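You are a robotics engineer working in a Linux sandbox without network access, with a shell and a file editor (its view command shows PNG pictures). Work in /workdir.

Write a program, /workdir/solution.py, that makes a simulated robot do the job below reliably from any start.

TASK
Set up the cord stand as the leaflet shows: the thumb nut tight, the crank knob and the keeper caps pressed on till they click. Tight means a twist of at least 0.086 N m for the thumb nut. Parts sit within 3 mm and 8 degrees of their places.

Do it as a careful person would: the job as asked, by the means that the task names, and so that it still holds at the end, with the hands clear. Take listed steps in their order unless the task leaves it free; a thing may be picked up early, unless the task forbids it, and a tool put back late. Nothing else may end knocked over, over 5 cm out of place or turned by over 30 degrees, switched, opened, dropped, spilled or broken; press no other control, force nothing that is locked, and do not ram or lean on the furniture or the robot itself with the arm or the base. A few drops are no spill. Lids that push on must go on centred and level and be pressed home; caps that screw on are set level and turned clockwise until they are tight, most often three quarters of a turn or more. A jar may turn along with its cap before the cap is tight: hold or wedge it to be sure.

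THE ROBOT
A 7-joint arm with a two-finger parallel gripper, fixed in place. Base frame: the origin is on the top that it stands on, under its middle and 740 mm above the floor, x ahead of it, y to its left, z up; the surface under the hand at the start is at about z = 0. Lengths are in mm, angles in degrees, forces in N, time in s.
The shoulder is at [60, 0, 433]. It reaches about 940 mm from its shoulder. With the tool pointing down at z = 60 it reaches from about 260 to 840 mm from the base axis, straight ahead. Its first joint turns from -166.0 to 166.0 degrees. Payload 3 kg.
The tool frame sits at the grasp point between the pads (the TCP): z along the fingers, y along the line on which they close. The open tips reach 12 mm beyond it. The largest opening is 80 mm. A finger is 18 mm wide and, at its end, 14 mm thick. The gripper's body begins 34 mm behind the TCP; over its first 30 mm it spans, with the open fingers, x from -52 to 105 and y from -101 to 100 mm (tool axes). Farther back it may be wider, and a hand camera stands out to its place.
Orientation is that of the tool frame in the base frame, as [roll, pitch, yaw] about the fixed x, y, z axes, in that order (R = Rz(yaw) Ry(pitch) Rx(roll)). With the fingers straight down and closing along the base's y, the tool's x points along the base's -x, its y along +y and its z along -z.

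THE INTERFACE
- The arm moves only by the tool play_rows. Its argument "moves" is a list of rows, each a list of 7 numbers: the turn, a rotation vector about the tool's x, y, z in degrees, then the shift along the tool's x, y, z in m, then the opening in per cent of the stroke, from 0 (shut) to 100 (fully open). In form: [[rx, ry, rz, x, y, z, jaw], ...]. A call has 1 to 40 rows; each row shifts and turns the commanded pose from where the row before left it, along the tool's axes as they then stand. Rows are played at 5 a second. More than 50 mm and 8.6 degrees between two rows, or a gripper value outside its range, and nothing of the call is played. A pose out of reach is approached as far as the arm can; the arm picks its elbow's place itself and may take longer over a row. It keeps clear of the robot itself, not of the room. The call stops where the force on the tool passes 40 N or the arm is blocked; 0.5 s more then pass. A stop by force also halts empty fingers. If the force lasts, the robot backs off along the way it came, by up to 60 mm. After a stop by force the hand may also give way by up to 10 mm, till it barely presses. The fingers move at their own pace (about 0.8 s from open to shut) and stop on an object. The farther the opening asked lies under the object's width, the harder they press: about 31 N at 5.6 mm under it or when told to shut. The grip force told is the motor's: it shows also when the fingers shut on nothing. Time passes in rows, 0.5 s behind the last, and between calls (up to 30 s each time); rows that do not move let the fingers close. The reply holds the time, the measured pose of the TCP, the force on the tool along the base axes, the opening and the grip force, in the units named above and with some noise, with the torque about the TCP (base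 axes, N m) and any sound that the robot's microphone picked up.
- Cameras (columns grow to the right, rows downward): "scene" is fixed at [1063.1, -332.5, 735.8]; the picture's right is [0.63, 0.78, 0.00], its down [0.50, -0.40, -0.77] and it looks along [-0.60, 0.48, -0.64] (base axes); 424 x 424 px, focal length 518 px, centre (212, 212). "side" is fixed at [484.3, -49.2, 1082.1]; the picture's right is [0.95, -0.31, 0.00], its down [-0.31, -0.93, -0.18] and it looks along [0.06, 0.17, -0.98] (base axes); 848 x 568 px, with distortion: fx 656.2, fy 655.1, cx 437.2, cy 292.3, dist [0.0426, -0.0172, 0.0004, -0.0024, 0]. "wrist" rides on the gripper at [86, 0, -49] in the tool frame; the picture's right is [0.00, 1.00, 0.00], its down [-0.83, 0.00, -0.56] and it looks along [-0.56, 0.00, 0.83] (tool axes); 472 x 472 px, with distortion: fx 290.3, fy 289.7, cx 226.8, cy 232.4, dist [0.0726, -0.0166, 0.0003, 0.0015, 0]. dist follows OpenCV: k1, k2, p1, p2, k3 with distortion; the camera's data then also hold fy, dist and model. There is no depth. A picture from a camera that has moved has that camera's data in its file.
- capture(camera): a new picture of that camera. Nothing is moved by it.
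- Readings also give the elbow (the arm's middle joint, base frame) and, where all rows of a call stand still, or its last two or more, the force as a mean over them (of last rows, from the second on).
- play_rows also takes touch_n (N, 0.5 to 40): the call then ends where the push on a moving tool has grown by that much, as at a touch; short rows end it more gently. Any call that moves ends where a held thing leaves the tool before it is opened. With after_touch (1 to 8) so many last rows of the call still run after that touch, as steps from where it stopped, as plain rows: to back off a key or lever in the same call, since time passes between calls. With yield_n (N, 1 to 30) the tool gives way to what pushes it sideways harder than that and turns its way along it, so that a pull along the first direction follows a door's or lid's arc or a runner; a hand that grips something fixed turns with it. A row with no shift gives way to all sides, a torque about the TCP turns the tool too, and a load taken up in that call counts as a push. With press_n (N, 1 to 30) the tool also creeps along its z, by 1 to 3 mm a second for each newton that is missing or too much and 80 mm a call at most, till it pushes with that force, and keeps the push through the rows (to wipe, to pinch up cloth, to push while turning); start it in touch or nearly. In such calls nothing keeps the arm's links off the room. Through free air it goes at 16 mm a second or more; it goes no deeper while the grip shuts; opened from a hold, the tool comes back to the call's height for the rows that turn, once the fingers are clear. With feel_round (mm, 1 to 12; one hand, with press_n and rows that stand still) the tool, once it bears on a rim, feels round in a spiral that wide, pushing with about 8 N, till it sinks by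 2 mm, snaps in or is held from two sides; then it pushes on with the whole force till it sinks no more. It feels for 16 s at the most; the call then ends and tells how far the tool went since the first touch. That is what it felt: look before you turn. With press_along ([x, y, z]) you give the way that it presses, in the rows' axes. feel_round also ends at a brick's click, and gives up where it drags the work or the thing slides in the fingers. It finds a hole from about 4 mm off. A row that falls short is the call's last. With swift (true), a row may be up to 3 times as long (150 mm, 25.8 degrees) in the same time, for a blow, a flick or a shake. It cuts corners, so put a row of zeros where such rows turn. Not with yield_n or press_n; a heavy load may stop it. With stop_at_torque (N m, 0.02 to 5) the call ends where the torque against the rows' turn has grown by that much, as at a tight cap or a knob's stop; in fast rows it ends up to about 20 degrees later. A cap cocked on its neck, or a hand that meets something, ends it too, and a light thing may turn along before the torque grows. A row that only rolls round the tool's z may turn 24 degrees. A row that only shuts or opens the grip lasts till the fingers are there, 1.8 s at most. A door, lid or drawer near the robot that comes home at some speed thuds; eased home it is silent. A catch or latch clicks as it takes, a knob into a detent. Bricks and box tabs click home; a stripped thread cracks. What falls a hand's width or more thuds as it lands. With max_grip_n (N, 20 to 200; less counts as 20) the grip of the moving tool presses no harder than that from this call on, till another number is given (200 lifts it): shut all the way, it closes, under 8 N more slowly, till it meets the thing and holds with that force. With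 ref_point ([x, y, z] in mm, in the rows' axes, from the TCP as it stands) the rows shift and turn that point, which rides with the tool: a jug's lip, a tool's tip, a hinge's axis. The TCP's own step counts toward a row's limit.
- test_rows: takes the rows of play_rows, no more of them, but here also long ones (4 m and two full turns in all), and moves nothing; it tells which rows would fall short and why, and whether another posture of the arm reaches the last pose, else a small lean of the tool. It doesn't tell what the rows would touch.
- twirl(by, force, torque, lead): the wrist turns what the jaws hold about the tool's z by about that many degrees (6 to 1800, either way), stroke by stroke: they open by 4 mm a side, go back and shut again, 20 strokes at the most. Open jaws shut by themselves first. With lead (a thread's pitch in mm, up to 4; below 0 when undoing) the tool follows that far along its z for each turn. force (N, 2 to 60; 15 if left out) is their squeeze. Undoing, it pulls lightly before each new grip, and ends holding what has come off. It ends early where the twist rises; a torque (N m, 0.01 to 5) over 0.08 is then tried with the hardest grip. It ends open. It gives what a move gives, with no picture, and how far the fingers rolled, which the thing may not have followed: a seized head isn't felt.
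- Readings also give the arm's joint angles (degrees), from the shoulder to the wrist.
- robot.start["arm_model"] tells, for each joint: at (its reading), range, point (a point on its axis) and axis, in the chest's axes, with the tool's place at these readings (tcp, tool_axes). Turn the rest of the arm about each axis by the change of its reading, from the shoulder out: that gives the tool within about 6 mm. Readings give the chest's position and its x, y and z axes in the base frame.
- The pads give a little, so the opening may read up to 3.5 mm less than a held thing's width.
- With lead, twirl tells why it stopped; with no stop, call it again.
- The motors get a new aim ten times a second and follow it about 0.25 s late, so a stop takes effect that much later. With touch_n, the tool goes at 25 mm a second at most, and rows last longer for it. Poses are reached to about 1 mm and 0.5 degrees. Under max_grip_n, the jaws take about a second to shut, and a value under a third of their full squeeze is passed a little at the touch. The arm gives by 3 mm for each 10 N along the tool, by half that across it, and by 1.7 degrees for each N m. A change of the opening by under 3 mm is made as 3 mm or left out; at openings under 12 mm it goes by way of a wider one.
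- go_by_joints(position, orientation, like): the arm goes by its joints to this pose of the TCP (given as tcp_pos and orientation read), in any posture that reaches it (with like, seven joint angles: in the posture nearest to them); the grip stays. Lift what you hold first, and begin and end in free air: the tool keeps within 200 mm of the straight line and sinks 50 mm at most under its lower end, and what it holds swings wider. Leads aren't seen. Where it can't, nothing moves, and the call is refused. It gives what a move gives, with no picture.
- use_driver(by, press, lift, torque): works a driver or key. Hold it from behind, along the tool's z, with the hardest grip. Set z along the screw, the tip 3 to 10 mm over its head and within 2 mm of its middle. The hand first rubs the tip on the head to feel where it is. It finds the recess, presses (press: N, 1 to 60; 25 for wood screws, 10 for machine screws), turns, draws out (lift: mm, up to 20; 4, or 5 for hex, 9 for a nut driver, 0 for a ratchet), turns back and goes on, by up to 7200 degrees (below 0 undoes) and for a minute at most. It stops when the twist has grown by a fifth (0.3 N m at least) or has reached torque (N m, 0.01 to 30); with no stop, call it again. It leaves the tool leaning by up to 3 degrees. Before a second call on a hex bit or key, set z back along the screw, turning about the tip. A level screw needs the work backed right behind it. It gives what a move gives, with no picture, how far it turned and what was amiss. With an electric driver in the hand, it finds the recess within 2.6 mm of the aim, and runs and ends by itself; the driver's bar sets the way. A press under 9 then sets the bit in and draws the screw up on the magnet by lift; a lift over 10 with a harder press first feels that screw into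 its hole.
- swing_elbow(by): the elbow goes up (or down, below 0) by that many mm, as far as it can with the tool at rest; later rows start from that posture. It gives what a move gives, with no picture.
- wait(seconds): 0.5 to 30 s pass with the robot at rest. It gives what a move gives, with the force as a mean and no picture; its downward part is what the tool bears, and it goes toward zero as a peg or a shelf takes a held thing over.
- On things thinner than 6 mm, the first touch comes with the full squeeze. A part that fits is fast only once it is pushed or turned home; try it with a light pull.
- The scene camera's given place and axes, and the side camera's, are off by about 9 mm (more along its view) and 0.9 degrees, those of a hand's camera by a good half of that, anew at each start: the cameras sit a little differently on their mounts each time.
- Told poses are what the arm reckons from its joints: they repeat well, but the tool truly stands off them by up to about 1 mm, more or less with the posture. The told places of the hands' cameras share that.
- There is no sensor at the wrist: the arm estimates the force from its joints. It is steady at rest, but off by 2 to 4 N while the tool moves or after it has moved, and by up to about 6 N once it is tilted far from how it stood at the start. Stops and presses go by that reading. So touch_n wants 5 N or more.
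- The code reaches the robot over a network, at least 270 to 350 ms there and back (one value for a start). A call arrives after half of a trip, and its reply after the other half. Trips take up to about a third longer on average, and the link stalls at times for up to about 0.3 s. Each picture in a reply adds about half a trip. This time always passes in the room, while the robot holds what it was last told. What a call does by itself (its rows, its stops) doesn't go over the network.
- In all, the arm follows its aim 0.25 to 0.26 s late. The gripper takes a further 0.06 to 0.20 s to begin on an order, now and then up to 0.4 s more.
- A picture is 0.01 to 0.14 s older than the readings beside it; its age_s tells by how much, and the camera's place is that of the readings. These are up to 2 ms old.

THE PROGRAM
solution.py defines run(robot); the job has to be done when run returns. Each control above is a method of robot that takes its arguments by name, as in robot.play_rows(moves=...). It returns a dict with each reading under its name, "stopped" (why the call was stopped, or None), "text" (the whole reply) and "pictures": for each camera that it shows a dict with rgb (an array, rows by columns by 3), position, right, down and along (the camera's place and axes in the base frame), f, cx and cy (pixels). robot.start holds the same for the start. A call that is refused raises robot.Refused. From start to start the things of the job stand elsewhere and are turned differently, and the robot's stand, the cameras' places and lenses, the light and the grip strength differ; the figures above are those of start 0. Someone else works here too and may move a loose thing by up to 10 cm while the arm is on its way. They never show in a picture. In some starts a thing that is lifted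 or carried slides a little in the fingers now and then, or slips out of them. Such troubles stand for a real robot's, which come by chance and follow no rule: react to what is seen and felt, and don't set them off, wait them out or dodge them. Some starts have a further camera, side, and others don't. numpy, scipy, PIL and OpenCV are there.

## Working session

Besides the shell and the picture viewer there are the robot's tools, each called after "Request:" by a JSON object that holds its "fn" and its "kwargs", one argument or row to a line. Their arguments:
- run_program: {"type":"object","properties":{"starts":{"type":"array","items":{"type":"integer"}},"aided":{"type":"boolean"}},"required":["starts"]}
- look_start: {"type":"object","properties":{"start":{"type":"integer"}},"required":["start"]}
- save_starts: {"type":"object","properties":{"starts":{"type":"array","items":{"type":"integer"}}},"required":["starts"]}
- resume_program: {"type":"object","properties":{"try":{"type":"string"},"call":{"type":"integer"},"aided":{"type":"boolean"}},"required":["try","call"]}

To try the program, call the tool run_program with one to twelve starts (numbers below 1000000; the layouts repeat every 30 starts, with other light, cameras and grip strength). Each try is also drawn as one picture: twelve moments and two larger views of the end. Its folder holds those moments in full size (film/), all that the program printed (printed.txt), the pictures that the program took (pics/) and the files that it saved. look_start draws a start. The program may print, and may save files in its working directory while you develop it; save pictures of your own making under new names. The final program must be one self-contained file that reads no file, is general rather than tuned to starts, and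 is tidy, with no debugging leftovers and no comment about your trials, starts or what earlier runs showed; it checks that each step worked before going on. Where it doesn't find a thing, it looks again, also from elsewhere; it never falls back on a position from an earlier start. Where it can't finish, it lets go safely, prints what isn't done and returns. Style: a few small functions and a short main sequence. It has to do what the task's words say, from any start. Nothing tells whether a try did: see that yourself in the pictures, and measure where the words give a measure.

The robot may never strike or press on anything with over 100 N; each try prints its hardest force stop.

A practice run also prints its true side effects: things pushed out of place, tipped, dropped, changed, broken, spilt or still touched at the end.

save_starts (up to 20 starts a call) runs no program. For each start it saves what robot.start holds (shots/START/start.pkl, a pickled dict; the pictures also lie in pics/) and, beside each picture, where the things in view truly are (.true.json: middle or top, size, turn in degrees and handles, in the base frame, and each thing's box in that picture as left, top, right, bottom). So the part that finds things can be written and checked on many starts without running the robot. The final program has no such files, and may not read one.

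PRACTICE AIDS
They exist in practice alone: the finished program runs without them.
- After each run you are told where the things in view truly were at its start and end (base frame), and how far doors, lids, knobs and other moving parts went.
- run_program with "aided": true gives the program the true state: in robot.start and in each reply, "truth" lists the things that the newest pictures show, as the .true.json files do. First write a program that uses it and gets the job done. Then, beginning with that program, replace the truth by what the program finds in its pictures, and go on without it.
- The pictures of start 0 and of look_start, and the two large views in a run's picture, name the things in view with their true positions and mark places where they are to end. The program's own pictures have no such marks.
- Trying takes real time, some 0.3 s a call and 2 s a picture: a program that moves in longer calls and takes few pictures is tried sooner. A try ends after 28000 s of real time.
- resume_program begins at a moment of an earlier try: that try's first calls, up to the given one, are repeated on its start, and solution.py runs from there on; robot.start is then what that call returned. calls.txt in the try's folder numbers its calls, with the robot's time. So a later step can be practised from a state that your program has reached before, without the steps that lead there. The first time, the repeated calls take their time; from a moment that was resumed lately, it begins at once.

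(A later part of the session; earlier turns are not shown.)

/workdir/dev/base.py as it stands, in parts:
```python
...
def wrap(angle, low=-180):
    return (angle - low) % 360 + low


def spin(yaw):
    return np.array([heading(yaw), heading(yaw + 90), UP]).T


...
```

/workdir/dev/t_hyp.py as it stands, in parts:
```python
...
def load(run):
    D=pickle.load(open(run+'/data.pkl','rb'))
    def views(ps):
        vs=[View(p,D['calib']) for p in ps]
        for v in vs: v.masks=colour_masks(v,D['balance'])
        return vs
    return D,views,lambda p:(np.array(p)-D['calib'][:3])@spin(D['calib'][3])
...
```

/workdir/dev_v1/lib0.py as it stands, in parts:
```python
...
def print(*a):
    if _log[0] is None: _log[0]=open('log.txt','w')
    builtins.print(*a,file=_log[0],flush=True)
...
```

```bash
cd /workdir/dev; cat act.py; cat debug.py mk.py st.sh ev.sh lg.sh sm.sh t_why.py t_show.py
```

```text
from scene import *

# ---------------------------------------------------------------- grasps

# A way to take a part. opening: of the fingers on their way down; width: between them once shut; lay, height:
# the hand's lean and height for setting the part down; ready: it is held upright and can be mounted at once.
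Grasp = namedtuple('Grasp', 'cost pose opening width lay height ready')
LAST_RESORT = 150


def foot(kind):
    return STEM if kind is EYE else kind.height / 2


def tip_height(lean):
    return 13 * np.cos(np.radians(lean)) + 9 * abs(np.sin(np.radians(lean)))


def fittings(part, aim, width):
    """The grasp aimed at, kept off the floor, and for tight places narrower and higher ones: (cost, pose, opening).
    One with the very tips of the fingers is a last resort."""
    highest = part.centre[2] + max(0.3 * min(part.kind.height, 26) * abs(part.axis[2]) - 2, part.kind.grip - 12)
    for opening, price in (width + 18, 0), (width + 9, 16):
        points = aim.p + hand_points(opening) @ aim.R.T
        least = max((floor_at(points, 2) + 1.5 - points[:, 2]).max(), 0)
        for lift in 0, 4, 8:
            excess = aim.p[2] + least + lift - tip_height(aim.lean) - highest
            if excess < 0 or excess < 5 and not lift:
                yield price + least + 4 * lift + LAST_RESORT * (excess > 0), aim.raised(least + lift), opening


def yaws_along(direction, price):
    """The hand's yaws along that heading, either way round, each with a cost for being askew."""
    return [(direction + side + skew, price * abs(skew)) for side in (0, 180) for skew in range(-30, 31, 15)]


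def side_grasps(part, yaws):
    """Grasps across the part's axis. What is not upright is turned on the way to the work spot."""
    kind = part.kind
    steady = np.degrees(np.arctan2(kind.radius, kind.height / 2)) / 3
    goals = (0, 0), (90, 80), (-90, 80), (180, 130 if kind.bevel else 0)
    for (yaw, cost), lean, (goal, price) in product(yaws, LEANS, goals):
        tilt = np.degrees(np.arctan2(part.axis @ heading(yaw), part.axis[2]))
        lay = np.clip(lean + wrap(goal - tilt), LEANS[0] - 5 * (kind.height > 50), LEANS[-1])
        off = abs(wrap(tilt + lay - lean - goal))
        new_up, rest = tilted(yaw, lean - lay), half_height(kind, tilt + lay - lean)
        offset = kind.grip * part.axis * np.sign(part.axis @ tilted(yaw, lean) + 1e-6)
        shortfall = max(tip_height(lay) - rest - offset @ new_up, 0)
        if off <= steady and shortfall < 11.5:
            ready = lean == 0 and price == 0 and abs(wrap(tilt - goal)) < 1
            cost += price + shortfall + 10 * off / steady + (abs(lean) + abs(lay)) / 10 + (0 if ready else 30)
            aim = Pose(part.centre + offset + shortfall * new_up, yaw, lean)
            for extra, pose, opening in fittings(part, aim, kind.gap):
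                height = rest + (pose.p - part.centre) @ new_up
                yield Grasp(cost + extra, pose, opening, kind.gap, lay, height, ready and extra < LAST_RESORT)


def carrying_grasps(part, turns):
    """Grasps that bring a lying part to the work spot as it lies. turns: the hand's yaws against its axis."""
    kind = part.kind
    for turn, lean, shift in product(turns, LEANS[1::2], (0, -5, 5)):
        yaw, cost = azimuth(part.axis) + turn, 120 + abs(shift) + wrap(4 * turn) ** 2 / 240 + abs(lean) / 5
        span = round(2 * half_height(kind, turn + 90))
        for extra, pose, opening in fittings(part, Pose(part.centre + shift * heading(yaw), yaw, lean), span):
            height = kind.radius + pose.p[2] - part.centre[2]
            yield Grasp(cost + extra, pose, opening, min(kind.height, kind.gap), lean, height, False)


def eye_grasps(eye, stem):
    """A guide eye is handled as a rod, and taken by the faces of its ring or by the rim, whichever stand upright.
    To get it out of a tight place, the stem will do too."""
    by_faces = Part(EYE._replace(height=2 * STEM, bevel=1), eye.centre, -stem)
    by_rim = by_faces._replace(kind=by_faces.kind._replace(gap=2 * EYE.radius, grip=2))
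    if stem[2] == -1:
        return [*side_grasps(by_faces, yaws_along(azimuth(eye.axis) + 90, 4)),
                *side_grasps(by_rim, [(azimuth(eye.axis) + side, 25) for side in (0, 180)])]
    pieces = [Part(EYE._replace(radius=4), eye.centre + along * stem, heading(azimuth(stem))) for along in (20, 32)]
    return [*side_grasps(by_rim if abs(eye.axis[2]) > 0.7 else by_faces, yaws_along(azimuth(stem), 4)),
            *(way for piece in pieces for way in carrying_grasps(piece, [turn for turn, _ in yaws_along(0, 0)]))]


def grasps(arm, part, crank):
    """All ways to take a round part; the wheel is taken so that its crank can end at +x."""
    yaws = [(yaw, 0) for yaw in range(0, 360, 15)]
    if abs(part.tilt - 90) < 5:
        return [*side_grasps(part, yaws_along(azimuth(part.axis), 2)), *carrying_grasps(part, range(0, 360, 15))]
    if 1 < part.tilt < 179:
        yaws = yaws_along(azimuth(part.axis), 1)
    elif part.kind is WHEEL:
        yaws = [(crank + aim, arm.strain(Pose(np.array([*AXLE[:2], 100]), aim)) + abs(wrap(2 * aim)) / 10)
                for aim in (-45, -20, 0, 20, 45, 135, 160, 180, 200, 225)]
    return side_grasps(part, yaws)


# ---------------------------------------------------------------- taking and setting down

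def close_on(scene, pose, grasp):
    """Moves the open fingers to the pose and shuts them; opens them again unless they find the part's width.
    A part that is only to be set down may be held askew."""
    arm = scene.arm
    arm.grip(grasp.opening)
    if not (arm.move(pose.backed(15), step=5, touch_n=12) and arm.move(pose, step=1.5, touch_n=12)):
        raise Trouble('the fingers did not get down to the part')
    arm.grip(0)
    if not arm.holds(grasp.width) and not grasp.ready and grasp.width < arm.gap < grasp.opening - 8:
        grasp = grasp._replace(width=round(arm.gap + 1))
    if not arm.holds(grasp.width):
        arm.grip(grasp.opening)
        raise Trouble('the fingers did not find the part')
    scene.held = grasp


def check_held(scene):
    if not scene.arm.holds(scene.held.width):
        raise Trouble('the part has slipped')


def take(scene, part, ways):
    """Checks from just above that the part is still there, and grips it."""
    arm, ways = scene.arm, [way._replace(cost=way.cost + 60 * sum(map(way.pose.resembles, scene.tried))) for way in ways]
    grasp = scene.go(ways, part, short=lambda pose: pose.backed(45))
    scene.tried.append(grasp.pose)
    if part.cover(scene.look()) < 0.3:
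        raise Trouble('the part is no longer there')
    close_on(scene, grasp.pose, grasp)
    scene.forget(part)
    arm.load = np.hypot(part.kind.radius, foot(part.kind) + part.kind.grip)
    return grasp


def let_go(scene):
    """Opens the fingers a little and lifts them clear."""
    arm = scene.arm
    if arm.opening == 0:
        arm.grip(arm.gap + 13)
    scene.held, arm.load = None, 0
    arm.move(arm.way_up(arm.pose)[0], step=15)


def wrist_turn(arm, goal):
    """How far the wrist turns on the way to the goal, and how far from its middle it ends."""
    now, then = (wrap(pose.yaw - arm.bearing(pose.p) - 45) for pose in (arm.pose, goal))
    return abs(then - now) + abs(then)


def set_down(scene, kind):
    """Puts the held part on a free spot of the table where the hand can come at it from all sides.
    A lying part is laid across the arm's reach, since the hand leans best to the sides."""
    arm, held, spots = scene.arm, scene.held, grid(range(-390, 451, 30), range(-260, 100, 30), 0)
    by_ends, options = kind is not EYE and abs(held.width - kind.gap) > 2, []
    for spot in spots[floor_at(spots, 70) == 0]:
        cramped = (scene.clutter_at(circle(spot, UP, 140, 24)) > 0).any()
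        cost = 40 * cramped + (99 - scene.room(spot[None])) / 2 + max(abs(arm.distance(spot) - 480) - 80, 0) / 4
        cost += np.linalg.norm(spot - arm.pose.p) / 15
        for turn in (-20, 0, 20, 180) if by_ends else (-90, 70, 90, 110):
            pose = Pose(spot + held.height * UP, arm.bearing(spot) + turn, held.lay)
            options.append((cost + wrist_turn(arm, pose) / 20, pose, held.width + 12))
    pose = scene.go(options, short=lambda pose: pose.raised(20))[1]
    arm.move(pose.raised(-1), step=1.5, touch_n=10)
    scene.expect(kind, arm.pose.p if arm.gap > 3 else arm.shut_at)
    let_go(scene)


def fetch(scene, kind):
    """Ends with such a part upright in the fingers. Gives the height of the grasp over the part's foot,
    and the yaws of the hand at which the part is turned as the leaflet shows."""
    for _ in range(5):
        part, views = scene.find(kind)
        crank = crank_angle(views, part) if kind is WHEEL else 0
        ways = eye_grasps(part, stem_direction(views, part)) if kind is EYE else grasps(scene.arm, part, crank)
        grasp = take(scene, part, ways)
        if grasp.ready:
            across = 90 * (grasp.width == kind.gap)
            aims = {EYE: (across, across + 180), WHEEL: [grasp.pose.yaw - crank]}.get(kind, range(0, 360, 15))
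            return grasp.pose.p[2] - part.centre[2] + foot(kind), aims
        set_down(scene, kind)
    raise Trouble('the part does not stay upright')


# ---------------------------------------------------------------- mounting

# A part, the post it goes on, the height of its foot there, and the push that it needs.
Step = namedtuple('Step', 'kind post seat push', defaults=[0])
STEPS = [*[Step(EYE, socket, 23, 15) for socket in SOCKETS],
         Step(DISC, STUD, 49), Step(DISC, STUD, 55), Step(SPRING, STUD, 61), Step(NUT, STUD, 83),
         Step(ROLLER, ROLLER_PIN, 49), Step(WHEEL, AXLE, 49), Step(KNOB, CRANK_PIN, 61, 22),
         *[Step(SPOOL, spindle, 23) for spindle in SPINDLES],
         *[Step(CAP, spindle, 80, 22) for spindle in SPINDLES], Step(CAP, AXLE, 73, 22)]
NUT_RUN, NUT_TORQUE = 6, 0.16


def lower(scene, step, hang, aims):
    """Lowers the held part onto its post. If it slips there, it may have dropped on, and is taken again."""
    arm, kind, post, width = scene.arm, step.kind, step.post, scene.held.width
    seat, length = np.array([post.x, post.y, step.seat + hang]), post.top - step.seat
    options = [(wrist_turn(arm, Pose(seat, aim)) / 20, Pose(seat, aim), width + 12) for aim in aims]
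    home = scene.go(options, Part(kind, seat, UP), short=lambda pose: pose.raised(length + 11))[1]
    arm.sounds = ''
    if arm.holds(width) and arm.move(home.raised(length - 5), step=1.3, touch_n=8):
        arm.move(home, step=2, touch_n=8)
    if not arm.holds(width) and np.hypot(*(arm.shut_at - seat)[:2]) < 15:
        close_on(scene, home.raised(4 * bool(kind.bevel)), scene.held)
    check_held(scene)
    return home


def push_home(scene, step, home):
    """Feels for the hole if the part bears on the post's tip, and pushes it home: caps and knob till they click."""
    arm, kind, length = scene.arm, step.kind, step.post.top - step.seat
    if arm.pose.p[2] > home.p[2] + length - 4:
        arm.press(10, feel_round=5)
    if step.push or arm.pose.p[2] > home.p[2] + 3:
        arm.press(step.push or 8)
    if kind.bevel and 'snap' not in arm.sounds:
        arm.press(30)
    check_held(scene)
    if 'snap' not in arm.sounds if kind.bevel else arm.pose.p[2] > home.p[2] + min(7, length / 2):
        arm.move(home.raised(length + 11), step=5)
        raise Trouble('the part does not go on')


def tighten(arm):
    """Runs the nut down the stud until the twist has risen to the torque."""
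    start = arm.measured().p[2]
    for _ in range(8):
        arm.reply = arm.robot.twirl(by=720, force=15, torque=NUT_TORQUE, lead=1.0)
        arm.pose, arm.opening = arm.measured(), arm.gap
        if 'rose to the torque' in arm.reply['text'] and start - arm.pose.p[2] > NUT_RUN / 2:
            return
    raise Trouble('the nut does not get tight')


def swing_crank(arm):
    """Leads the knob round to +x. That also takes the load off it, which would flick the wheel as the fingers open."""
    axle = np.array([AXLE.x, AXLE.y, arm.pose.p[2]])
    start = azimuth(arm.pose.p - axle)
    angles = np.linspace(start, 0, int(abs(start) / 8) + 2)
    arm.move(*[Pose(axle + CRANK_RADIUS * heading(a), arm.pose.yaw + a - start) for a in angles], step=1.5, touch_n=10)
    arm.play([arm.row()] * 3)


def check_seated(scene, step):
    kind, post = step.kind, step.post
    centre = np.array([post.x, post.y, step.seat + foot(kind) - NUT_RUN * (kind is NUT)])
    part = Part(kind, centre, heading(0) if kind is EYE else UP)
    views = [scene.look_at(centre, 150, turn, part=part) for turn in (-15, 105)]
    if max(part.cover(view) for view in views) < 0.3:
        raise Trouble('the part is not in its place')
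    scene.mounted.append(part)
    scene.needed.remove(kind)
    scene.posts.append(Post(post.x, post.y, kind.radius, centre[2] + half_height(kind, part.tilt)))


def crank_pin(scene):
    wheel = Part(WHEEL, np.array([AXLE.x, AXLE.y, 55.0]), UP)
    views = [scene.look_at(wheel.centre, 150, turn, part=wheel) for turn in (-75, 45, 165)]
    x, y, _ = wheel.centre + CRANK_RADIUS * heading(crank_angle(views, wheel))
    return CRANK_PIN._replace(x=x, y=y)


def mount(scene, step):
    if step.kind is KNOB:
        step = step._replace(post=crank_pin(scene))
    home = lower(scene, step, *fetch(scene, step.kind))
    push_home(scene, step, home)
    if step.kind is NUT:
        tighten(scene.arm)
    if step.kind is KNOB:
        swing_crank(scene.arm)
        step = step._replace(post=CRANK_PIN)
    let_go(scene)
    check_seated(scene, step)


def empty_hand(scene, kind):
    """After a mishap: sets down what the fingers still hold, or notes where they lost it."""
    arm = scene.arm
    if arm.opening == 0 and arm.gap > 3:
        return set_down(scene, kind)
    if scene.held:
        scene.expect(kind, arm.shut_at)
    let_go(scene)


def persist(scene, step):
    """Does the step, and begins it anew after a mishap."""
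    scene.tried.clear()
    for _ in range(10):
        try:
            return mount(scene, step)
        except Trouble as trouble:
            print(f'{step.kind.name}: {trouble}')
            empty_hand(scene, step.kind)
    raise Trouble(f'the {step.kind.name} could not be mounted')


def withdraw(scene):
    """Lowers whatever is still held till it bears, lets go and lifts the hand clear."""
    arm = scene.arm
    if arm.opening == 0 and arm.gap > 3:
        arm.move(arm.pose.raised(15 - arm.pose.p[2]), step=3, touch_n=10)
    let_go(scene)


def run(robot):
    scene = Scene(robot, [step.kind for step in STEPS])
    try:
        scene.explore()
        for step in STEPS:
            persist(scene, step)
        print('The cord stand is set up.')
    except (Trouble, robot.Refused) as trouble:
        print(f'Stopped: {trouble}. Not mounted:', ', '.join(kind.name for kind in scene.needed))
    withdraw(scene)
"""development only: wraps the solution's functions with logging"""
import functools,time,traceback,pickle,numpy as np
from spy import Spy,log
def install(M,mods=()):
    S={}
    def loc(p): a=S['scene'].arm; return (np.array(p)-a.calib[:3])@a.turn
    def truth(kind,near):
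        T=[t for t in (S['spy'].truth or []) if t['name'].split()[-1]==kind.name.split()[-1]]
        if not T: return 'no truth'
        t=min(T,key=lambda t:np.linalg.norm(loc(t['centre'])-near))
        return f"truth d={loc(t['centre'])-near} tilt {t.get('tilt')} yaw {M.wrap(t.get('yaw',0)-S['scene'].arm.calib[3]):.0f}"
    def fmt(x):
        if isinstance(x,M.Part): return f'{x.kind.name}@{x.centre} t{x.tilt:.0f} az{M.azimuth(x.axis):.0f}'
        if isinstance(x,M.Pose): return f'P({x.p} y{M.wrap(x.yaw):.0f} l{x.lean:.0f})'
        if isinstance(x,M.Grasp): return f'G(c{x.cost:.0f} {fmt(x.pose)} w{x.width}/{x.opening} lay{x.lay:.0f} h{x.height:.0f} {x.ready})'
        if isinstance(x,M.Step): return f'{x.kind.name} {x.seat}'
        if isinstance(x,M.Kind): return x.name
        if isinstance(x,(M.Scene,M.Arm)): return ''
        if isinstance(x,M.View): return 'V'
        if isinstance(x,(list,tuple,range)): return '['+' '.join(fmt(y) for y in list(x)[:6])+']'
        if isinstance(x,(float,np.floating)): return f'{x:.2f}'
        return str(x)
    def wrap(owner,name,after=None,pre=True):
        f=getattr(owner,name,None)
        if f is None: return
        @functools.wraps(f)
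        def g(*a,**k):
            if pre: log(f'> {name}',*map(fmt,a),f'[call {S["spy"].n}]')
            try: r=f(*a,**k)
            except M.Trouble as e: log(f'! {name} TROUBLE',e); raise
            if after: after(r,*a,**k)
            return r
        for o in (owner,)+(tuple(mods) if owner is M else ()):
            if hasattr(o,name): setattr(o,name,g)
    init=M.Scene.__init__
    def ini(self,robot,n): S['scene']=self; init(self,robot,n)
    M.Scene.__init__=ini
    def explored(r,sc):
        log('calib',np.round(sc.arm.calib,2).tolist()); log('loose',[f'{d:.1f} '+fmt(p) for d,p in sc.loose])
        import cv2; cv2.imwrite('clutter.png',np.uint8(np.clip(sc.clutter,0,255))[::-1])
    wrap(M.Scene,'explore',explored)
    def hyp(r,views,kind,near):
        log('  hyp',' | '.join(f'c{h[0]:.1f} m{h[1]:.1f} t{h[2].tilt:.0f}' for h in r[:3]),fmt(r[0][2])+' '+truth(kind,r[0][2].centre) if r else '')
        S.setdefault('hyp',[]).append((kind.name,near,[v.picture for v in views],S['spy'].truth))
    wrap(M,'hypotheses',hyp,False)
    wrap(M.Scene,'inspect'); wrap(M.Scene,'survey')
    wrap(M.Part,'cover',lambda r,p,v:log(f'  cover {r:.2f}',fmt(p),truth(p.kind,p.centre)),False)
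    for n in 'mount set_down lower push_home tighten check_seated empty_hand'.split(): wrap(M,n)
    wrap(M,'take',None,False)
    wrap(M.Scene,'carry',lambda r,sc,g: log('  carry',r,fmt(g),f'd{sc.arm.distance(g.p):.0f} rel{M.wrap(g.yaw-sc.arm.bearing(g.p),-135):.0f}',np.round(sc.arm.reply['joint angles']).tolist(),'' if r else sc.arm.reply['stopped']),False)
    wrap(M,'stem_direction',lambda r,v,e:S.__setitem__('stem',r) or log('  stem',np.round(r,2).tolist(),f'az{M.azimuth(r):.0f}',truth(e.kind,e.centre)),False)
    import json,os
    cfg=json.load(open('/workdir/dev/inject.json'))
    play=M.Arm.play
    def iplay(arm,rows,**k):
        sc=S['scene']
        if cfg and sc.held and arm.opening==0 and arm.gap>3 and not k and len(rows)>1 and S.get('drops',0)<cfg['max']:
            rng=S.setdefault('rng',np.random.default_rng(int(abs(arm.robot.start['tcp_pos'][0])*10)+cfg['seed']))
            if rng.random()<cfg['p']*min(len(rows),30)/30 and S.setdefault('per',{}).get(S['kind'],0)<cfg['per']:
                S['drops']=S.get('drops',0)+1; S['per'][S['kind']]=S['per'].get(S['kind'],0)+1
                n=rng.integers(len(rows)); o=min((arm.gap+6)/0.8,100)
                opened=[r[:6]+[o] for r in rows[n:n+2]]
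                arm.robot.play_rows(moves=rows[:n]+opened+[[0]*6+[o]]*2)
                arm.reply=dict(arm.robot.play_rows(moves=[[0]*7]),stopped='the held thing left the tool'); arm.shut_at=arm.measured().p
                log('! DROP',S['kind'],fmt(arm.measured()),f'row {n}/{len(rows)}')
                return False
        return play(arm,rows,**k)
    M.Arm.play=iplay
    fetch=M.fetch
    def fe(scene,kind): S['kind']=kind.name; return fetch(scene,kind)
    M.fetch=fe
    wrap(M.Scene,'go',lambda r,*a,**k: isinstance(r,M.Grasp) and log('> take',fmt(r),f'd{S["scene"].arm.distance(r.pose.p):.0f} rel{M.wrap(r.pose.yaw-S["scene"].arm.bearing(r.pose.p),-135):.0f} [call {S["spy"].n}]'),False)
    go=M.Scene.go
    def go2(sc,options,target=None,**k):
        options=list(options)
        try: return go(sc,options,target,**k)
        except M.Trouble:
            log('  nogo',len(options),'options',fmt(target),'near:',[f'{d:.0f} '+fmt(p) for d,p in sc.loose if target and np.hypot(*(p.centre-target.centre)[:2])<90])
            S.setdefault('nogo',[]).append(dict(loose=[(d,p.kind.name,p.centre,p.axis) for d,p in sc.loose],posts=[tuple(p) for p in sc.posts],target=target and (target.kind.name,target.centre,target.axis),stem=S.get('stem')))
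            raise
    M.Scene.go=go2
    wrap(M.Arm,'travel',lambda r,arm,goal,last,o: r or log('  travel refused',fmt(last),f'd{arm.distance(last.p):.0f} rel{M.wrap(last.yaw-arm.bearing(last.p),-135):.0f}'),False)
    wrap(M,'crank_angle',lambda r,v,w:log('  crank',r,truth(w.kind,w.centre)),False)
    look=M.Arm.look
    def lk(self):
        v=look(self)
        K=S.setdefault('known',{})
        for t in S['spy'].truth or []:
            n=t['name'].split()[-1]; c=np.array(t['centre'])
            if n in('spool','knob','cap','wheel','roller','spring','nut','eye','disc') and not any(np.linalg.norm(c-k)<2.5 for k in K.setdefault(n,[])):
                K[n].append(c); p=loc(c)
                if S['scene'].balance is not None and np.linalg.norm(p-self.measured().p)>32 and not(abs(p[0])<125 and abs(p[1])<60 and p[2]>40): log('  NEW',n,p,t.get('tilt'),f'[call {S["spy"].n}]')
        if self.opening==0 and S['spy'].truth:
            m=self.measured(); T=[t for t in S['spy'].truth if np.linalg.norm(loc(t['centre'])-m.p)<32]
            log('  inhand',[(t['name'],(loc(t['centre'])-m.p)@m.R,t.get('tilt')) for t in T],'tcp err',m.p-self.pose.p)
        return v
    M.Arm.look=lk
    if hasattr(M,'check_held') and S.get('extra',True):
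        ch=M.check_held
        def chk(scene):
            arm=scene.arm
            S.setdefault('held',[]).append((S['kind'],S['spy'].n,arm.look().picture,arm.measured(),S['spy'].truth,arm.reply['finger_gap'])); return ch(scene)
        M.check_held=chk
    def run(robot):
        S['spy']=Spy(robot); t=time.process_time()
        try: M.run(S['spy'])
        except Exception: log(traceback.format_exc()); raise
        finally:
            log('cpu',time.process_time()-t)
            if S.get('scene') is not None: pickle.dump(dict(calib=S['scene'].arm.calib,balance=S['scene'].balance,hyp=S.get('hyp'),nogo=S.get('nogo'),clutter=S['scene'].clutter,start={k:v for k,v in robot.start.items() if k!='pictures'},seat=S.get('seat'),held=[(a,b,c,tuple(d),e,f) for a,b,c,d,e,f in S.get('held',[])]),open('data.pkl','wb'))
    return run
"""python3 mk.py dev|final : builds /workdir/solution.py"""
import re,sys
src=''
for n in 'base arm vis scene act'.split():
    s=open(f'/workdir/dev/{n}.py').read()
    src+=re.sub(r'^from (base|arm|vis|scene) import \*\n','\n',s)
src=re.sub(r'\n{4,}','\n\n\n',src)
if sys.argv[1]=='final': open('/workdir/solution.py','w').write(src)
else:
    open('/workdir/dev/whole.py','w').write(src)
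    open('/workdir/solution.py','w').write("import sys\nsys.path.insert(0,'/workdir/dev')\nimport whole,debug\n_run=debug.install(whole)\ndef run(robot): _run(robot)\n")
# smoke test
import pickle,types,numpy as np,builtins,ast
M=types.ModuleType('m'); exec(src,M.__dict__)
names={n.id for n in ast.walk(ast.parse(src)) if isinstance(n,ast.Name) and isinstance(n.ctx,ast.Load)}
local={n.id for n in ast.walk(ast.parse(src)) if isinstance(n,ast.Name) and not isinstance(n.ctx,ast.Load)}|{n.arg for n in ast.walk(ast.parse(src)) if isinstance(n,ast.arg)}|{n.name for n in ast.walk(ast.parse(src)) if isinstance(n,(ast.FunctionDef,ast.ExceptHandler))}
print('undefined:',names-local-set(M.__dict__)-set(dir(builtins)),'lines',src.count('\n'),'longest',max(map(len,src.split('\n'))))
sc=M.Scene(types.SimpleNamespace(start=pickle.load(open('/workdir/shots/0/start.pkl','rb'))),[])
sc.expect(M.CAP,np.array([1.,2,3]))
for k in M.DISC,M.SPRING,M.NUT,M.ROLLER,M.WHEEL,M.KNOB,M.SPOOL,M.CAP:
    for t in 0,20,90,180: list(M.grasps(sc.arm,M.Part(k,np.array([0,-200,M.half_height(k,t)]),M.tilted(30,t)),0))
print('eye',[min(((round(g.cost),g.pose.lean,round(g.lay),round(g.height),g.width) for g in M.eye_grasps(M.Part(M.EYE,np.array([0,-200.,z]),a),s)),default=None) for z,a,s in ((38,M.heading(0),-M.UP),(4,M.UP,M.heading(0)),(9,M.heading(0),M.tilted(90,98)))])
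#!/bin/bash
# st.sh run from to : the events of one step
sed -n "/^> mount.*$2/,/^> mount.*$3/p" ../runs/$1/log.txt | grep -E "^! (mount|DROP)|^> (take|mount|survey)|  hyp|carry False|left the tool|NEW|refused|TOUCH.*$4" | grep -v "touch_n': 6" | sed -E 's/ J \[[^]]*\]//; s/ \| c[^@]*@/ @/; s/ +/ /g; s/ \[call ([0-9]+)\]/ #\1/; s/ truth d=/ e/' | cut -c1-140
#!/bin/bash
# events of a log
grep -E "^! (DROP|mount)|^> (take|set_down|survey)|  hyp|  stem|left the tool|refused|feel_round|TOUCH.*" $1/log.txt | sed -E 's/ J \[[^]]*\]//; s/ t[0-9]+ az-?[0-9]+ truth/ truth/; s/guide eye|tension disc|keeper cap|cord spool|thumb nut|pinch roller|crank knob|measuring wheel//; s/ +/ /g; s/.press_along.: \[[^]]*\]//' | cut -c1-${2:-150}
#!/bin/bash
# compact view of a run's log
grep -v -E "^   #.*(go_by_joints 0  t.*\] $|play_rows [0-9]+  t=[0-9]+ .*[0-9]\] $|'touch_n': 12.*[0-9]\] $)" $1/log.txt | sed -E 's/ J \[[^]]*\]//; s/ t[0-9]+ az-?[0-9]+ truth/ truth/' | cut -c1-${2:-250}
#!/bin/bash
# short summary of the logs of a run
for d in /workdir/runs/$1_start*; do echo "== $(basename $d) refused $(grep -c 'travel refused' $d/log.txt) takes $(grep -c '> take' $d/log.txt) $(grep '^cpu' $d/log.txt | cut -c1-8)"; grep -E "^! (mount|explore)|Error|thud|left the tool|stops so far: .*[0-9] N'\]|crack" $d/log.txt | grep -v "stops so far" | cut -c1-${2:-170} | uniq -c | head -${3:-8}; done
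import pickle,types,sys,numpy as np,cv2,collections
from act import *
import act
np.set_printoptions(precision=1,suppress=True)
K={k.name:k for k in vars(act).values() if isinstance(k,Kind)}
def scene(run,n=0):
    D=pickle.load(open(f'/workdir/runs/{run}/data.pkl','rb')); s=int(run.split('start')[1])%30
    sc=Scene(types.SimpleNamespace(start=D.get('start') or pickle.load(open(f'/workdir/shots/{s}/start.pkl','rb'))),[]); sc.arm.set_calib(D['calib']); sc.loose=[]
    c=cv2.imread(f'/workdir/runs/{run}/clutter.png',0)[::-1].astype(float); sc.clutter=np.where(c>0,c,-99.)
    for s in STEPS[:n]:
        p=s.post or Post(108,20,2.5,73); z=s.seat+foot(s.kind)-6*(s.kind is NUT)
        sc.posts.append(Post(p.x,p.y,s.kind.radius,z+(9 if s.kind is EYE else s.kind.height/2)))
    return sc,D
def why(sc,part,ways,show=3):
    C=collections.Counter(); ok=[]
    for g in sorted(ways,key=lambda g:g.cost):
        c=sc.crowding([g.pose.backed(45),g.pose],g.opening,part); s=sc.arm.strain(g.pose)
        C[('crowd' if c==np.inf else '')+('strain' if s==np.inf else '') or 'ok']+=1
        if c+s<np.inf: ok.append((round(g.cost+c+s),round(g.cost),round(c),round(s),round(wrap(g.pose.yaw)),g.pose.lean,round(g.lay),g.width,g.opening))
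    print(part.kind.name,part.centre,f'd{sc.arm.distance(part.centre):.0f} b{sc.arm.bearing(part.centre):.0f}',dict(C),sorted(ok)[:show])
if __name__=='__main__':
    sc,D=scene('028_start7',4); p=Part(SPRING,np.array([312.3,-40.4,6]),heading(0)); why(sc,p,grasps(sc.arm,p,0))
    p=Part(SPRING,np.array([312.3,-40.4,6]),heading(90)); why(sc,p,grasps(sc.arm,p,0))
    sc,D=scene('028_start9',8); p=Part(KNOB,np.array([268.1,85,22]),UP); why(sc,p,grasps(sc.arm,p,0))
    sc,D=scene('028_start4',4); p=Part(SPRING,np.array([-47.6,93.1,15]),heading(-149)); why(sc,p,grasps(sc.arm,p,0))
    p=Part(SPRING,np.array([-47.6,93.1,15]),heading(-59)); why(sc,p,grasps(sc.arm,p,0))
def nogo(run,i=0):
    sc,D=scene(run); N=[n for n in D['nogo'] if n['target']]; n=N[i]
    sc.loose=[(d,Part(K[k],c,a)) for d,k,c,a in n['loose']]; sc.posts=[Post(*p) for p in n['posts']]
    p=Part(K[n['target'][0]],*n['target'][1:])
    print('tilt',round(p.tilt),'az',round(azimuth(p.axis)),[f'{d:.0f} {q.kind.name.split()[-1]}{q.centre}' for d,q in sc.loose if np.hypot(*(q.centre-p.centre)[:2])<100 and d<10])
    return sc,p,eye_grasps(p,n['stem']) if p.kind is EYE else list(grasps(sc.arm,p,0))
"""python3 t_show.py run i j k : crops of the inspect views"""
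from t_hyp import *
def crops(run,idx,size=70,out='/tmp/a.png',mask=None):
    D,views,loc=load('/workdir/runs/'+run); rows=[]
    for i in idx:
        name,near,ps,truth=D['hyp'][i]; vs=views(ps); row=[]
        for v in vs:
            u=np.int32(v.project(near)); im=np.pad(v.picture['rgb'],((size,size),(size,size),(0,0)))
            m=np.pad(v.masks[mask or K[name].colour],size)
            a=im[u[1]:u[1]+2*size,u[0]:u[0]+2*size].copy(); b=a.copy(); b[m[u[1]:u[1]+2*size,u[0]:u[0]+2*size]]=(255,0,255)
            row+= [a,b]
        rows.append(np.hstack(row)); print(i,name,near)
    cv2.imwrite(out,cv2.resize(np.vstack(rows),None,fx=1.4,fy=1.4)[...,::-1])
if __name__=='__main__': crops(sys.argv[1],[int(a) for a in sys.argv[2:]])
```

```bash
cd /workdir/runs; ls | tail -12; ls 045_start62 | head; grep -n -E "#7(1[5-9]|[2-5][0-9]) " 045_start62/log.txt | head -1; awk '/#712 /,/#757 /' 045_start62/log.txt | cut -c1-210 | head -80
```

```text
044_start67
044_start70
044_start76
044_start82
045_start62
045_start63
045_start68
045_start69
045_start71
045_start73
045_start75
045_start79
calls.txt
clutter.png
data.pkl
film
film.png
log.txt
pics
printed.txt
solution.py
995:   #715 play_rows 7  t=1250 [64.4, 340.1, 199.8] F [0.4, 0.4, 1.0] gap 80.0 0.1 J [81, -3, 9, 167, 2, 16, -40] 
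```

```bash
cd /workdir/runs; sed -n 975,1050p 045_start62/log.txt | cut -c1-230; grep -m1 calib 045_start62/log.txt
```

```text
   #699 play_rows 3  t=1227 [603.2, 473.7, 200.0] F [-1.8, 1.2, 0.8] gap 80.0 0.1 J [39, 46, 3, 84, -3, 50, -94] 
   #700 go_by_joints 0  t=1229 [498.8, 362.2, 200.0] F [-0.7, -0.1, 1.1] gap 80.0 0.1 J [37, 24, 2, 123, -2, 32, -97] 
   #702 play_rows 1  t=1231 [498.4, 362.3, 199.7] F [-0.5, -0.4, 0.3] gap 80.0 0.1 J [37, 24, 2, 123, -2, 32, -97] 
  cover 0.56 pinch roller@[-238.9 -115.2   16. ] t0 az0 truth d=[591.4  70.3  -9. ] tilt 0 yaw 93
  cover 0.18 pinch roller@[  9.4 -60.3  28. ] t0 az0 truth d=[343.1  15.5 -21. ] tilt 0 yaw 93
  cover 0.47 spring@[ -4.  -63.7  29. ] t0 az0 truth d=[ 105.4 -226.4  -24. ] tilt 90 yaw 169
  cover 0.80 keeper cap@[-240.  -113.7   17. ] t0 az0 truth d=[-0.1 -0.3  0. ] tilt 0 yaw 66
   #704 play_rows 1  t=1233 [498.4, 362.3, 199.7] F [-0.5, -0.4, 0.3] gap 80.0 0.1 J [37, 24, 2, 123, -2, 32, -97] 
   #705 go_by_joints 0  t=1235 [343.8, 208.2, 199.7] F [-1.2, 0.9, 0.8] gap 80.0 0.1 J [33, -1, 4, 165, 1, 16, -104] 
   #707 play_rows 1  t=1236 [344.2, 208.6, 199.8] F [-1.0, 1.2, 0.7] gap 80.0 0.0 J [33, -1, 4, 165, 1, 17, -104] 
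  cover 0.68 crank knob@[247.5 -87.1  22. ] t0 az0 truth d=[-2.5  1.3 -5. ] tilt 90 yaw 123
  cover 0.80 keeper cap@[  59.4 -114.8   17. ] t0 az0 truth d=[0.3 0.7 0. ] tilt 0 yaw -178
  cover 0.53 spring@[ -4.  -63.7  29. ] t0 az0 truth d=[ 105.4 -226.4  -24. ] tilt 90 yaw 169
  cover 0.56 spring@[ 30.3 -65.   29. ] t0 az0 truth d=[  71.1 -225.2  -24. ] tilt 90 yaw 169
  cover 0.90 thumb nut@[ 104.5 -132.9    6.5] t0 az0 truth d=[-1.6 -0.3  0.5] tilt 0 yaw 80
   #709 play_rows 1  t=1239 [344.2, 208.6, 199.8] F [-1.0, 1.1, 0.7] gap 80.0 0.0 J [33, -1, 4, 165, 1, 17, -104] 
   #710 go_by_joints 0  t=1241 [219.0, 302.2, 200.1] F [-0.3, 0.1, 2.2] gap 80.0 0.0 J [57, -3, 6, 166, 1, 17, -39] 
   #711 go_by_joints 0  t=1243 [65.2, 340.1, 200.0] F [-0.8, 0.2, 1.3] gap 80.0 0.1 J [84, -3, 6, 167, 1, 16, -40] 
   #713 play_rows 7  t=1247 [62.9, 186.9, 199.8] F [-1.1, 1.9, 3.4] gap 80.0 0.1 J [85, 1, 19, 164, -20, 64, -7] 
> inspect  spring@[  4.3 240.7   8. ] t0 az0 [call 714]
   #715 play_rows 7  t=1250 [64.4, 340.1, 199.8] F [0.4, 0.4, 1.0] gap 80.0 0.1 J [81, -3, 9, 167, 2, 16, -40] 
   #716 go_by_joints 0  t=1254 [253.5, 279.1, 189.2] F [-3.0, -0.3, 0.6] gap 80.0 0.1 J [54, 0, 1, 167, 1, 14, 85] 
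   #717 go_by_joints 0  t=1256 [419.0, 187.8, 180.4] F [-1.7, 0.4, 1.5] gap 80.0 0.0 J [28, 9, -1, 155, 0, 16, 86] 
   #718 go_by_joints 0  t=1258 [596.9, 110.0, 170.1] F [-1.8, 0.7, 2.0] gap 80.0 0.1 J [12, 26, -1, 127, 1, 27, 85] 
   #720 play_rows 6  t=1261 [679.7, 32.7, 130.6] F [-4.8, 4.0, 21.6] gap 79.8 0.0 J [5, 39, -2, 111, 3, 27, 75] 
  travel refused P([ -6.  222.1 118. ] y61 l0) d617 rel-77
   #721 play_rows 6  t=1264 [596.6, 111.7, 158.0] F [0.1, 0.9, 2.0] gap 80.0 0.2 J [14, 28, -2, 127, 2, 26, 84] 
   #722 go_by_joints 0  t=1265 [590.6, 102.7, 170.4] F [-0.1, 0.8, 1.3] gap 80.0 0.1 J [13, 25, -2, 129, 2, 26, 83] 
   #724 play_rows 7  t=1268 [682.1, 10.8, 118.6] F [-2.4, 1.1, 2.7] gap 80.0 0.1 J [-5, 42, 5, 106, 11, 35, 63] 
  cover 0.00 thumb nut@[ 19.7 253.3   6.5] t0 az0 truth d=[  83.1 -386.5    0.5] tilt 0 yaw 80
  cover 0.78 spring@[  4.3 240.7   8. ] t0 az0 truth d=[  97.1 -530.9   -3. ] tilt 90 yaw 169
   #726 play_rows 7  t=1270 [589.6, 102.9, 170.0] F [1.0, 0.4, 1.9] gap 80.0 0.0 J [13, 25, -2, 129, 2, 26, 84] 
   #727 go_by_joints 0  t=1274 [575.0, 87.4, 169.7] F [-2.0, 2.3, 2.8] gap 80.0 0.0 J [8, 23, 1, 132, -2, 24, -35] 
   #729 play_rows 7  t=1277 [669.4, -5.9, 162.4] F [-3.0, 1.1, 2.6] gap 80.0 0.0 J [1, 34, -1, 114, 1, 32, -47] ['stops so far: 1, the hardest at 40 N', 'stopped in row 7: the force on the tool passed its limit at 40 N (the readin
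  travel refused P([ 25.6 241.1 118. ] y-179 l0) d607 rel46
   #730 play_rows 6  t=1279 [574.8, 87.8, 169.2] F [-1.7, 0.6, 2.3] gap 80.0 0.1 J [10, 23, 0, 133, -1, 24, -35] ['stops so far: 1, the hardest at 40 N']
   #731 go_by_joints 0  t=1280 [558.0, 70.9, 170.6] F [-1.3, 0.5, 1.1] gap 80.0 0.0 J [8, 21, 0, 136, 0, 23, -38] ['stops so far: 1, the hardest at 40 N']
   #733 play_rows 7  t=1283 [649.9, -21.1, 167.5] F [-2.5, 1.2, 2.9] gap 80.0 0.1 J [-10, 30, 7, 122, 10, 22, -58] ['stops so far: 2, the hardest at 40 N', 'stopped in row 7: the force on the tool passed its limit at 40 N (the rea
  travel refused P([ 49.5 241.5 118. ] y-179 l-10) d591 rel48
   #734 play_rows 6  t=1285 [557.5, 70.4, 170.3] F [0.5, 2.4, 2.6] gap 80.0 0.0 J [7, 21, 1, 136, 0, 23, -38] ['stops so far: 2, the hardest at 40 N']
   #735 go_by_joints 0  t=1287 [575.5, 88.1, 169.7] F [-0.5, -0.5, 0.4] gap 80.0 0.0 J [10, 23, 0, 132, 0, 25, -17] ['stops so far: 2, the hardest at 40 N']
   #737 play_rows 7  t=1289 [663.3, -0.0, 154.0] F [-1.6, 1.9, 1.3] gap 80.0 0.1 J [1, 34, -1, 114, 1, 31, -27] ['stops so far: 3, the hardest at 40 N', 'stopped in row 7: the force on the tool passed its limit at 40 N (the readin
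  travel refused P([ 24.4 233.8 118. ] y161 l0) d603 rel26
   #738 play_rows 6  t=1292 [575.1, 87.9, 171.7] F [-1.4, -1.8, 0.5] gap 80.0 0.0 J [9, 23, 0, 132, 0, 25, -17] ['stops so far: 3, the hardest at 40 N']
   #739 go_by_joints 0  t=1293 [589.0, 102.1, 169.4] F [-2.9, 1.4, 2.3] gap 80.0 0.0 J [10, 25, 0, 129, 0, 26, -15] ['stops so far: 3, the hardest at 40 N']
   #741 play_rows 7  t=1296 [683.3, 9.7, 156.6] F [-2.2, 1.1, 0.9] gap 80.0 0.0 J [5, 40, -4, 102, -3, 47, -21] ['stops so far: 4, the hardest at 40 N', 'stopped in row 7: the force on the tool passed its limit at 40 N (the readin
  travel refused P([  5.2 240.4 118. ] y161 l10) d621 rel25
   #742 play_rows 6  t=1298 [589.5, 103.3, 169.4] F [-0.2, 0.9, 1.0] gap 80.0 0.1 J [11, 25, 0, 129, -1, 26, -14] ['stops so far: 4, the hardest at 40 N']
   #743 go_by_joints 0  t=1299 [559.9, 71.9, 169.9] F [-1.1, -0.2, 0.1] gap 80.0 0.0 J [8, 21, 0, 136, -1, 23, -18] ['stops so far: 4, the hardest at 40 N']
   #745 play_rows 6  t=1302 [642.4, -10.2, 134.0] F [-0.9, 2.5, 3.7] gap 80.0 0.1 J [-7, 34, 6, 124, 6, 13, -35] ['stops so far: 5, the hardest at 40 N', 'stopped in row 6: the force on the tool passed its limit at 40 N (the readi
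  travel refused P([ 47.1 225.9 118. ] y161 l-10) d581 rel27
   #746 play_rows 6  t=1304 [559.2, 73.3, 170.7] F [-1.0, 0.4, 0.2] gap 80.0 0.0 J [8, 21, 1, 136, -1, 23, -17] ['stops so far: 5, the hardest at 40 N']
   #747 go_by_joints 0  t=1306 [578.6, 90.8, 169.7] F [-1.9, 0.4, 0.9] gap 80.0 0.0 J [10, 24, 0, 132, 0, 25, 4] ['stops so far: 5, the hardest at 40 N']
   #749 play_rows 6  t=1308 [661.6, 7.2, 121.2] F [-1.3, -1.4, 1.6] gap 80.0 0.0 J [2, 38, -1, 114, 1, 28, -6] ['stops so far: 6, the hardest at 40 N', 'stopped in row 6: the force on the tool passed its limit at 40 N (the reading
  travel refused P([ 20.8 227.3 118. ] y141 l0) d601 rel5
   #750 play_rows 6  t=1310 [577.8, 91.2, 170.6] F [-1.2, -1.5, 0.1] gap 80.0 0.0 J [10, 23, 0, 132, 0, 25, 4] ['stops so far: 6, the hardest at 40 N']
   #751 go_by_joints 0  t=1312 [589.2, 101.8, 169.9] F [-1.8, 1.0, 1.9] gap 80.0 0.0 J [11, 25, 0, 129, 0, 27, 5] ['stops so far: 6, the hardest at 40 N']
   #753 play_rows 7  t=1314 [681.4, 9.5, 154.2] F [-0.8, -0.9, 1.6] gap 80.0 0.2 J [2, 40, -2, 101, 0, 49, -5] ['stops so far: 7, the hardest at 40 N', 'stopped in row 7: the force on the tool passed its limit at 40 N (the reading
  travel refused P([  5.1 240.1 118. ] y141 l10) d621 rel5
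   #754 play_rows 6  t=1316 [588.8, 102.1, 171.2] F [-0.9, 0.6, 1.3] gap 80.0 0.1 J [10, 25, 1, 129, 0, 26, 5] ['stops so far: 7, the hardest at 40 N']
   #755 go_by_joints 0  t=1318 [564.8, 77.4, 170.2] F [0.2, 2.0, 0.5] gap 80.0 0.0 J [8, 22, 0, 135, 0, 23, 3] ['stops so far: 7, the hardest at 40 N']
   #757 play_rows 6  t=1320 [637.5, 5.2, 118.3] F [-2.3, 0.3, 1.7] gap 80.0 0.0 J [-1, 36, 1, 125, 2, 9, -8] ['stops so far: 7, the hardest at 40 N']
  cover 0.00 thumb nut@[ 19.7 253.3   6.5] t0 az0 truth d=[  83.1 -386.5    0.5] tilt 0 yaw 80
  cover 1.00 spring@[  4.3 240.7   8. ] t0 az0 truth d=[  97.1 -530.9   -3. ] tilt 90 yaw 169
   #759 play_rows 6  t=1323 [564.7, 77.5, 169.7] F [0.5, -0.5, 1.7] gap 80.0 0.0 J [9, 22, 0, 135, 0, 23, 3] ['stops so far: 7, the hardest at 40 N']
   #760 go_by_joints 0  t=1328 [589.9, 102.5, 169.9] F [-0.4, 0.7, 1.1] gap 80.0 0.0 J [12, 25, -1, 129, 1, 27, -156] ['stops so far: 7, the hardest at 40 N']
   #762 play_rows 7  t=1331 [683.5, 10.2, 118.2] F [-2.5, 2.4, 2.3] gap 80.0 0.0 J [5, 40, -4, 115, -1, 15, -163] ['stops so far: 7, the hardest at 40 N']
  cover 0.00 thumb nut@[ 19.7 253.3   6.5] t0 az0 truth d=[  83.1 -386.5    0.5] tilt 0 yaw 80
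  cover 0.41 spring@[  4.3 240.7   8. ] t0 az0 truth d=[  97.1 -530.9   -3. ] tilt 90 yaw 169
  cover 0.42 pinch roller@[ 89.2 256.7   7. ] t0 az0 truth d=[ 263.2 -301.5    0. ] tilt 0 yaw 93
  hyp  
> inspect  spring@[ -23.1 -388.4    8. ] t0 az0 [call 763]
   #764 play_rows 7  t=1334 [589.9, 102.9, 169.9] F [-1.0, 1.2, 0.0] gap 80.0 0.0 J [13, 25, -2, 129, 1, 26, -156] ['stops so far: 7, the hardest at 40 N']
   #765 go_by_joints 0  t=1339 [416.9, 279.9, 169.9] F [-0.3, -1.2, 1.4] gap 80.0 0.0 J [40, 16, -2, 146, 1, 19, 15] ['stops so far: 7, the hardest at 40 N']
   #766 go_by_joints 0  t=1341 [243.7, 457.1, 169.4] F [0.2, 1.9, 1.4] gap 80.0 0.0 J [68, 20, 0, 138, 0, 22, 16] ['stops so far: 7, the hardest at 40 N']
   #768 play_rows 3  t=1343 [244.2, 457.4, 118.3] F [-1.9, 0.2, 0.1] gap 80.0 0.0 J [68, 28, 0, 136, 0, 16, 16] ['stops so far: 7, the hardest at 40 N']
calib [514.9, 183.59, 0.0, 225.01, -0.14, 1.25, -1.35, 0.25, -0.04, 0.72]
```

View /workdir/runs/045_start62/clutter.png

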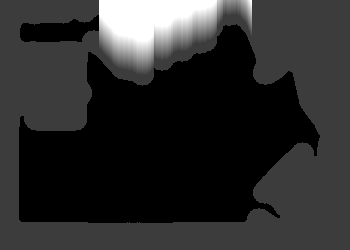

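```bash
cd /workdir; ls shots/2 shots/2/pics; python3 - <<'E'
import json,glob,pickle,numpy as np
for s in range(0,30):
    fs=glob.glob(f'/workdir/shots/{s}/pics/*scene*.true.json')
    T=json.load(open(fs[0]))
    T=T if isinstance(T,list) else T.get('things',T)
    if s==0: print([t['name'] for t in T])
    for t in T:
        if 'leaf' in t['name'] and s<4: print(s,t)
E
```

```text
shots/2:
pics
start.pkl

shots/2/pics:
000_scene.json
000_scene.png
000_scene.true.json
000_side.json
000_side.png
000_side.true.json
000_wrist.json
000_wrist.png
000_wrist.true.json
['cord spool', 'guide eye', 'tension disc', 'cord spool', 'guide eye', 'tension disc', 'tension spring', 'measuring wheel', 'pinch roller', 'thumb nut', 'crank knob', 'keeper cap', 'keeper cap', 'keeper cap', 'cord stand leaflet', 'cord stand base']
0 {'name': 'cord stand leaflet', 'centre': [482.0, 513.0, 133.0], 'size': [420.0, 193.0, 265.0], 'yaw': 2.0, 'tilt': 0, 'foot_top_z': [0.0, 265.0], 'box': [247, 40, 424, 246]}
1 {'name': 'cord stand leaflet', 'centre': [552.0, -407.0, 133.0], 'size': [420.0, 193.0, 265.0], 'yaw': -89.0, 'tilt': 0, 'foot_top_z': [0.0, 265.0], 'box': [209, 42, 379, 200]}
```

View /workdir/runs/045_start62/film.png

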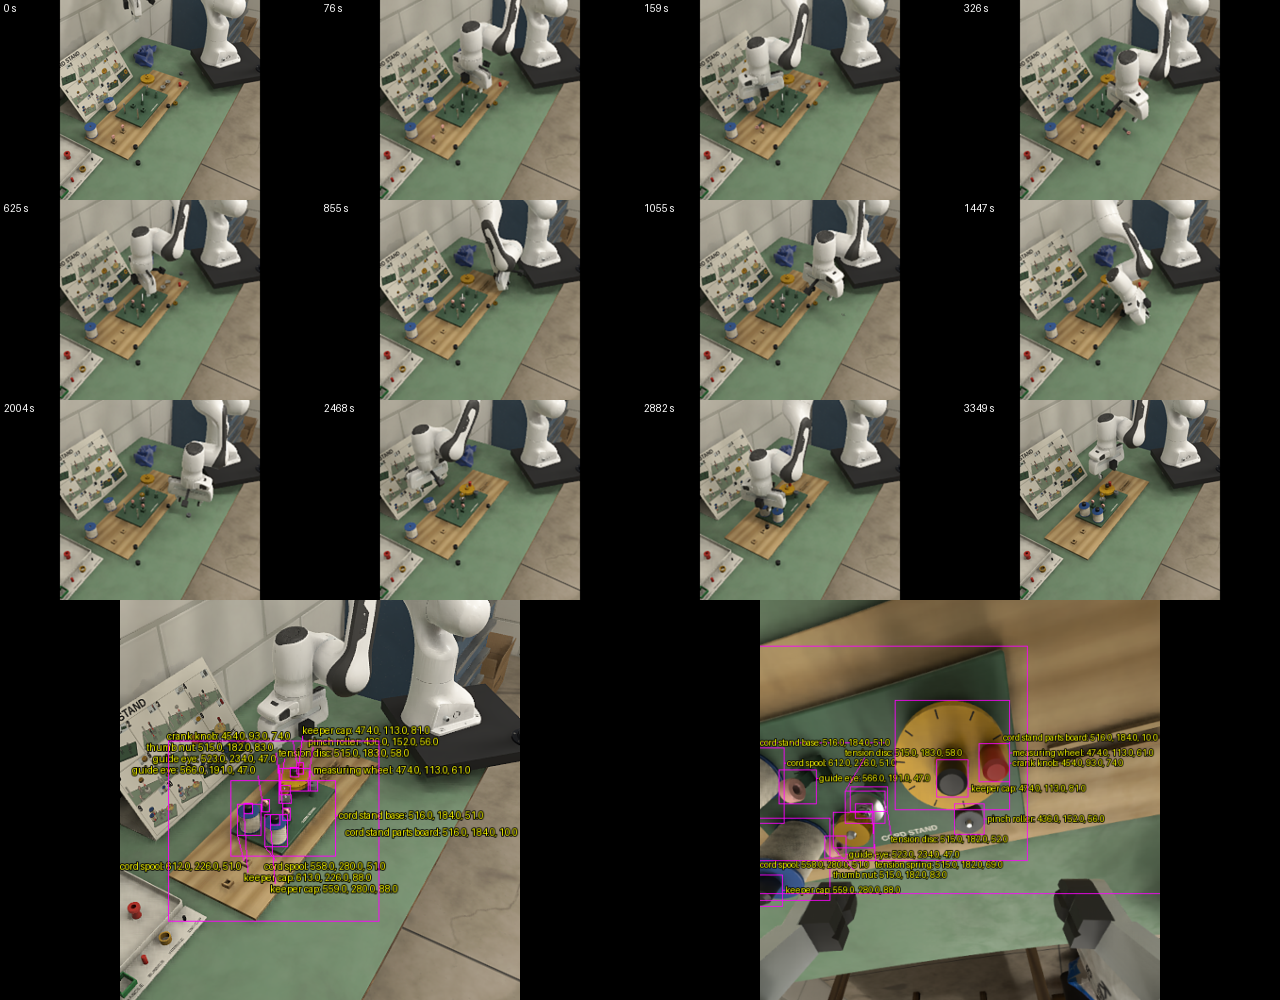

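```bash
cd /workdir/dev; cat > t_leaf.py <<'E'
import json,glob,pickle,numpy as np,cv2,os
from base import *
np.set_printoptions(precision=0,suppress=True,linewidth=200)
seen={}
for d in sorted(glob.glob('/workdir/runs/0[34]*_start*'))[::-1]:
    s=int(d.split('start')[1])%30
    if s in seen or not os.path.exists(d+'/data.pkl') or not os.path.exists(d+'/clutter.png'): continue
    seen[s]=d
for s,d in sorted(seen.items()):
    D=pickle.load(open(d+'/data.pkl','rb')); c=D['calib']
    T=[t for f in glob.glob(f'/workdir/shots/{s}/pics/*.true.json') for t in json.load(open(f)) if 'leaf' in t['name']]
    m=cv2.imread(d+'/clutter.png',0)[::-1]
    ys=np.arange(-500,500,4)
    foot=[ys[(m[:,(x+700)//4]>0)&(ys>120)].min(initial=999) for x in range(-240,241,60)]
    if T:
        t=T[0]; p=(np.array(t['centre'])-c[:3])@spin(c[3])
        print(s,d[-11:],p,t['size'],round(wrap(t['yaw']-c[3])),'foot',round(p[1]-t['size'][1]/2),np.array(foot))
    else: print(s,d[-11:],np.array(foot))
E
timeout 200 python3 t_leaf.py
```

```text
Traceback (most recent call last):
  File "/workdir/dev/t_leaf.py", line 11, in <module>
    T=[t for f in glob.glob(f'/workdir/shots/{s}/pics/*.true.json') for t in json.load(open(f)) if 'leaf' in t['name']]
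                                                                                                             ~^^^^^^^^
TypeError: string indices must be integers, not 'str'
```

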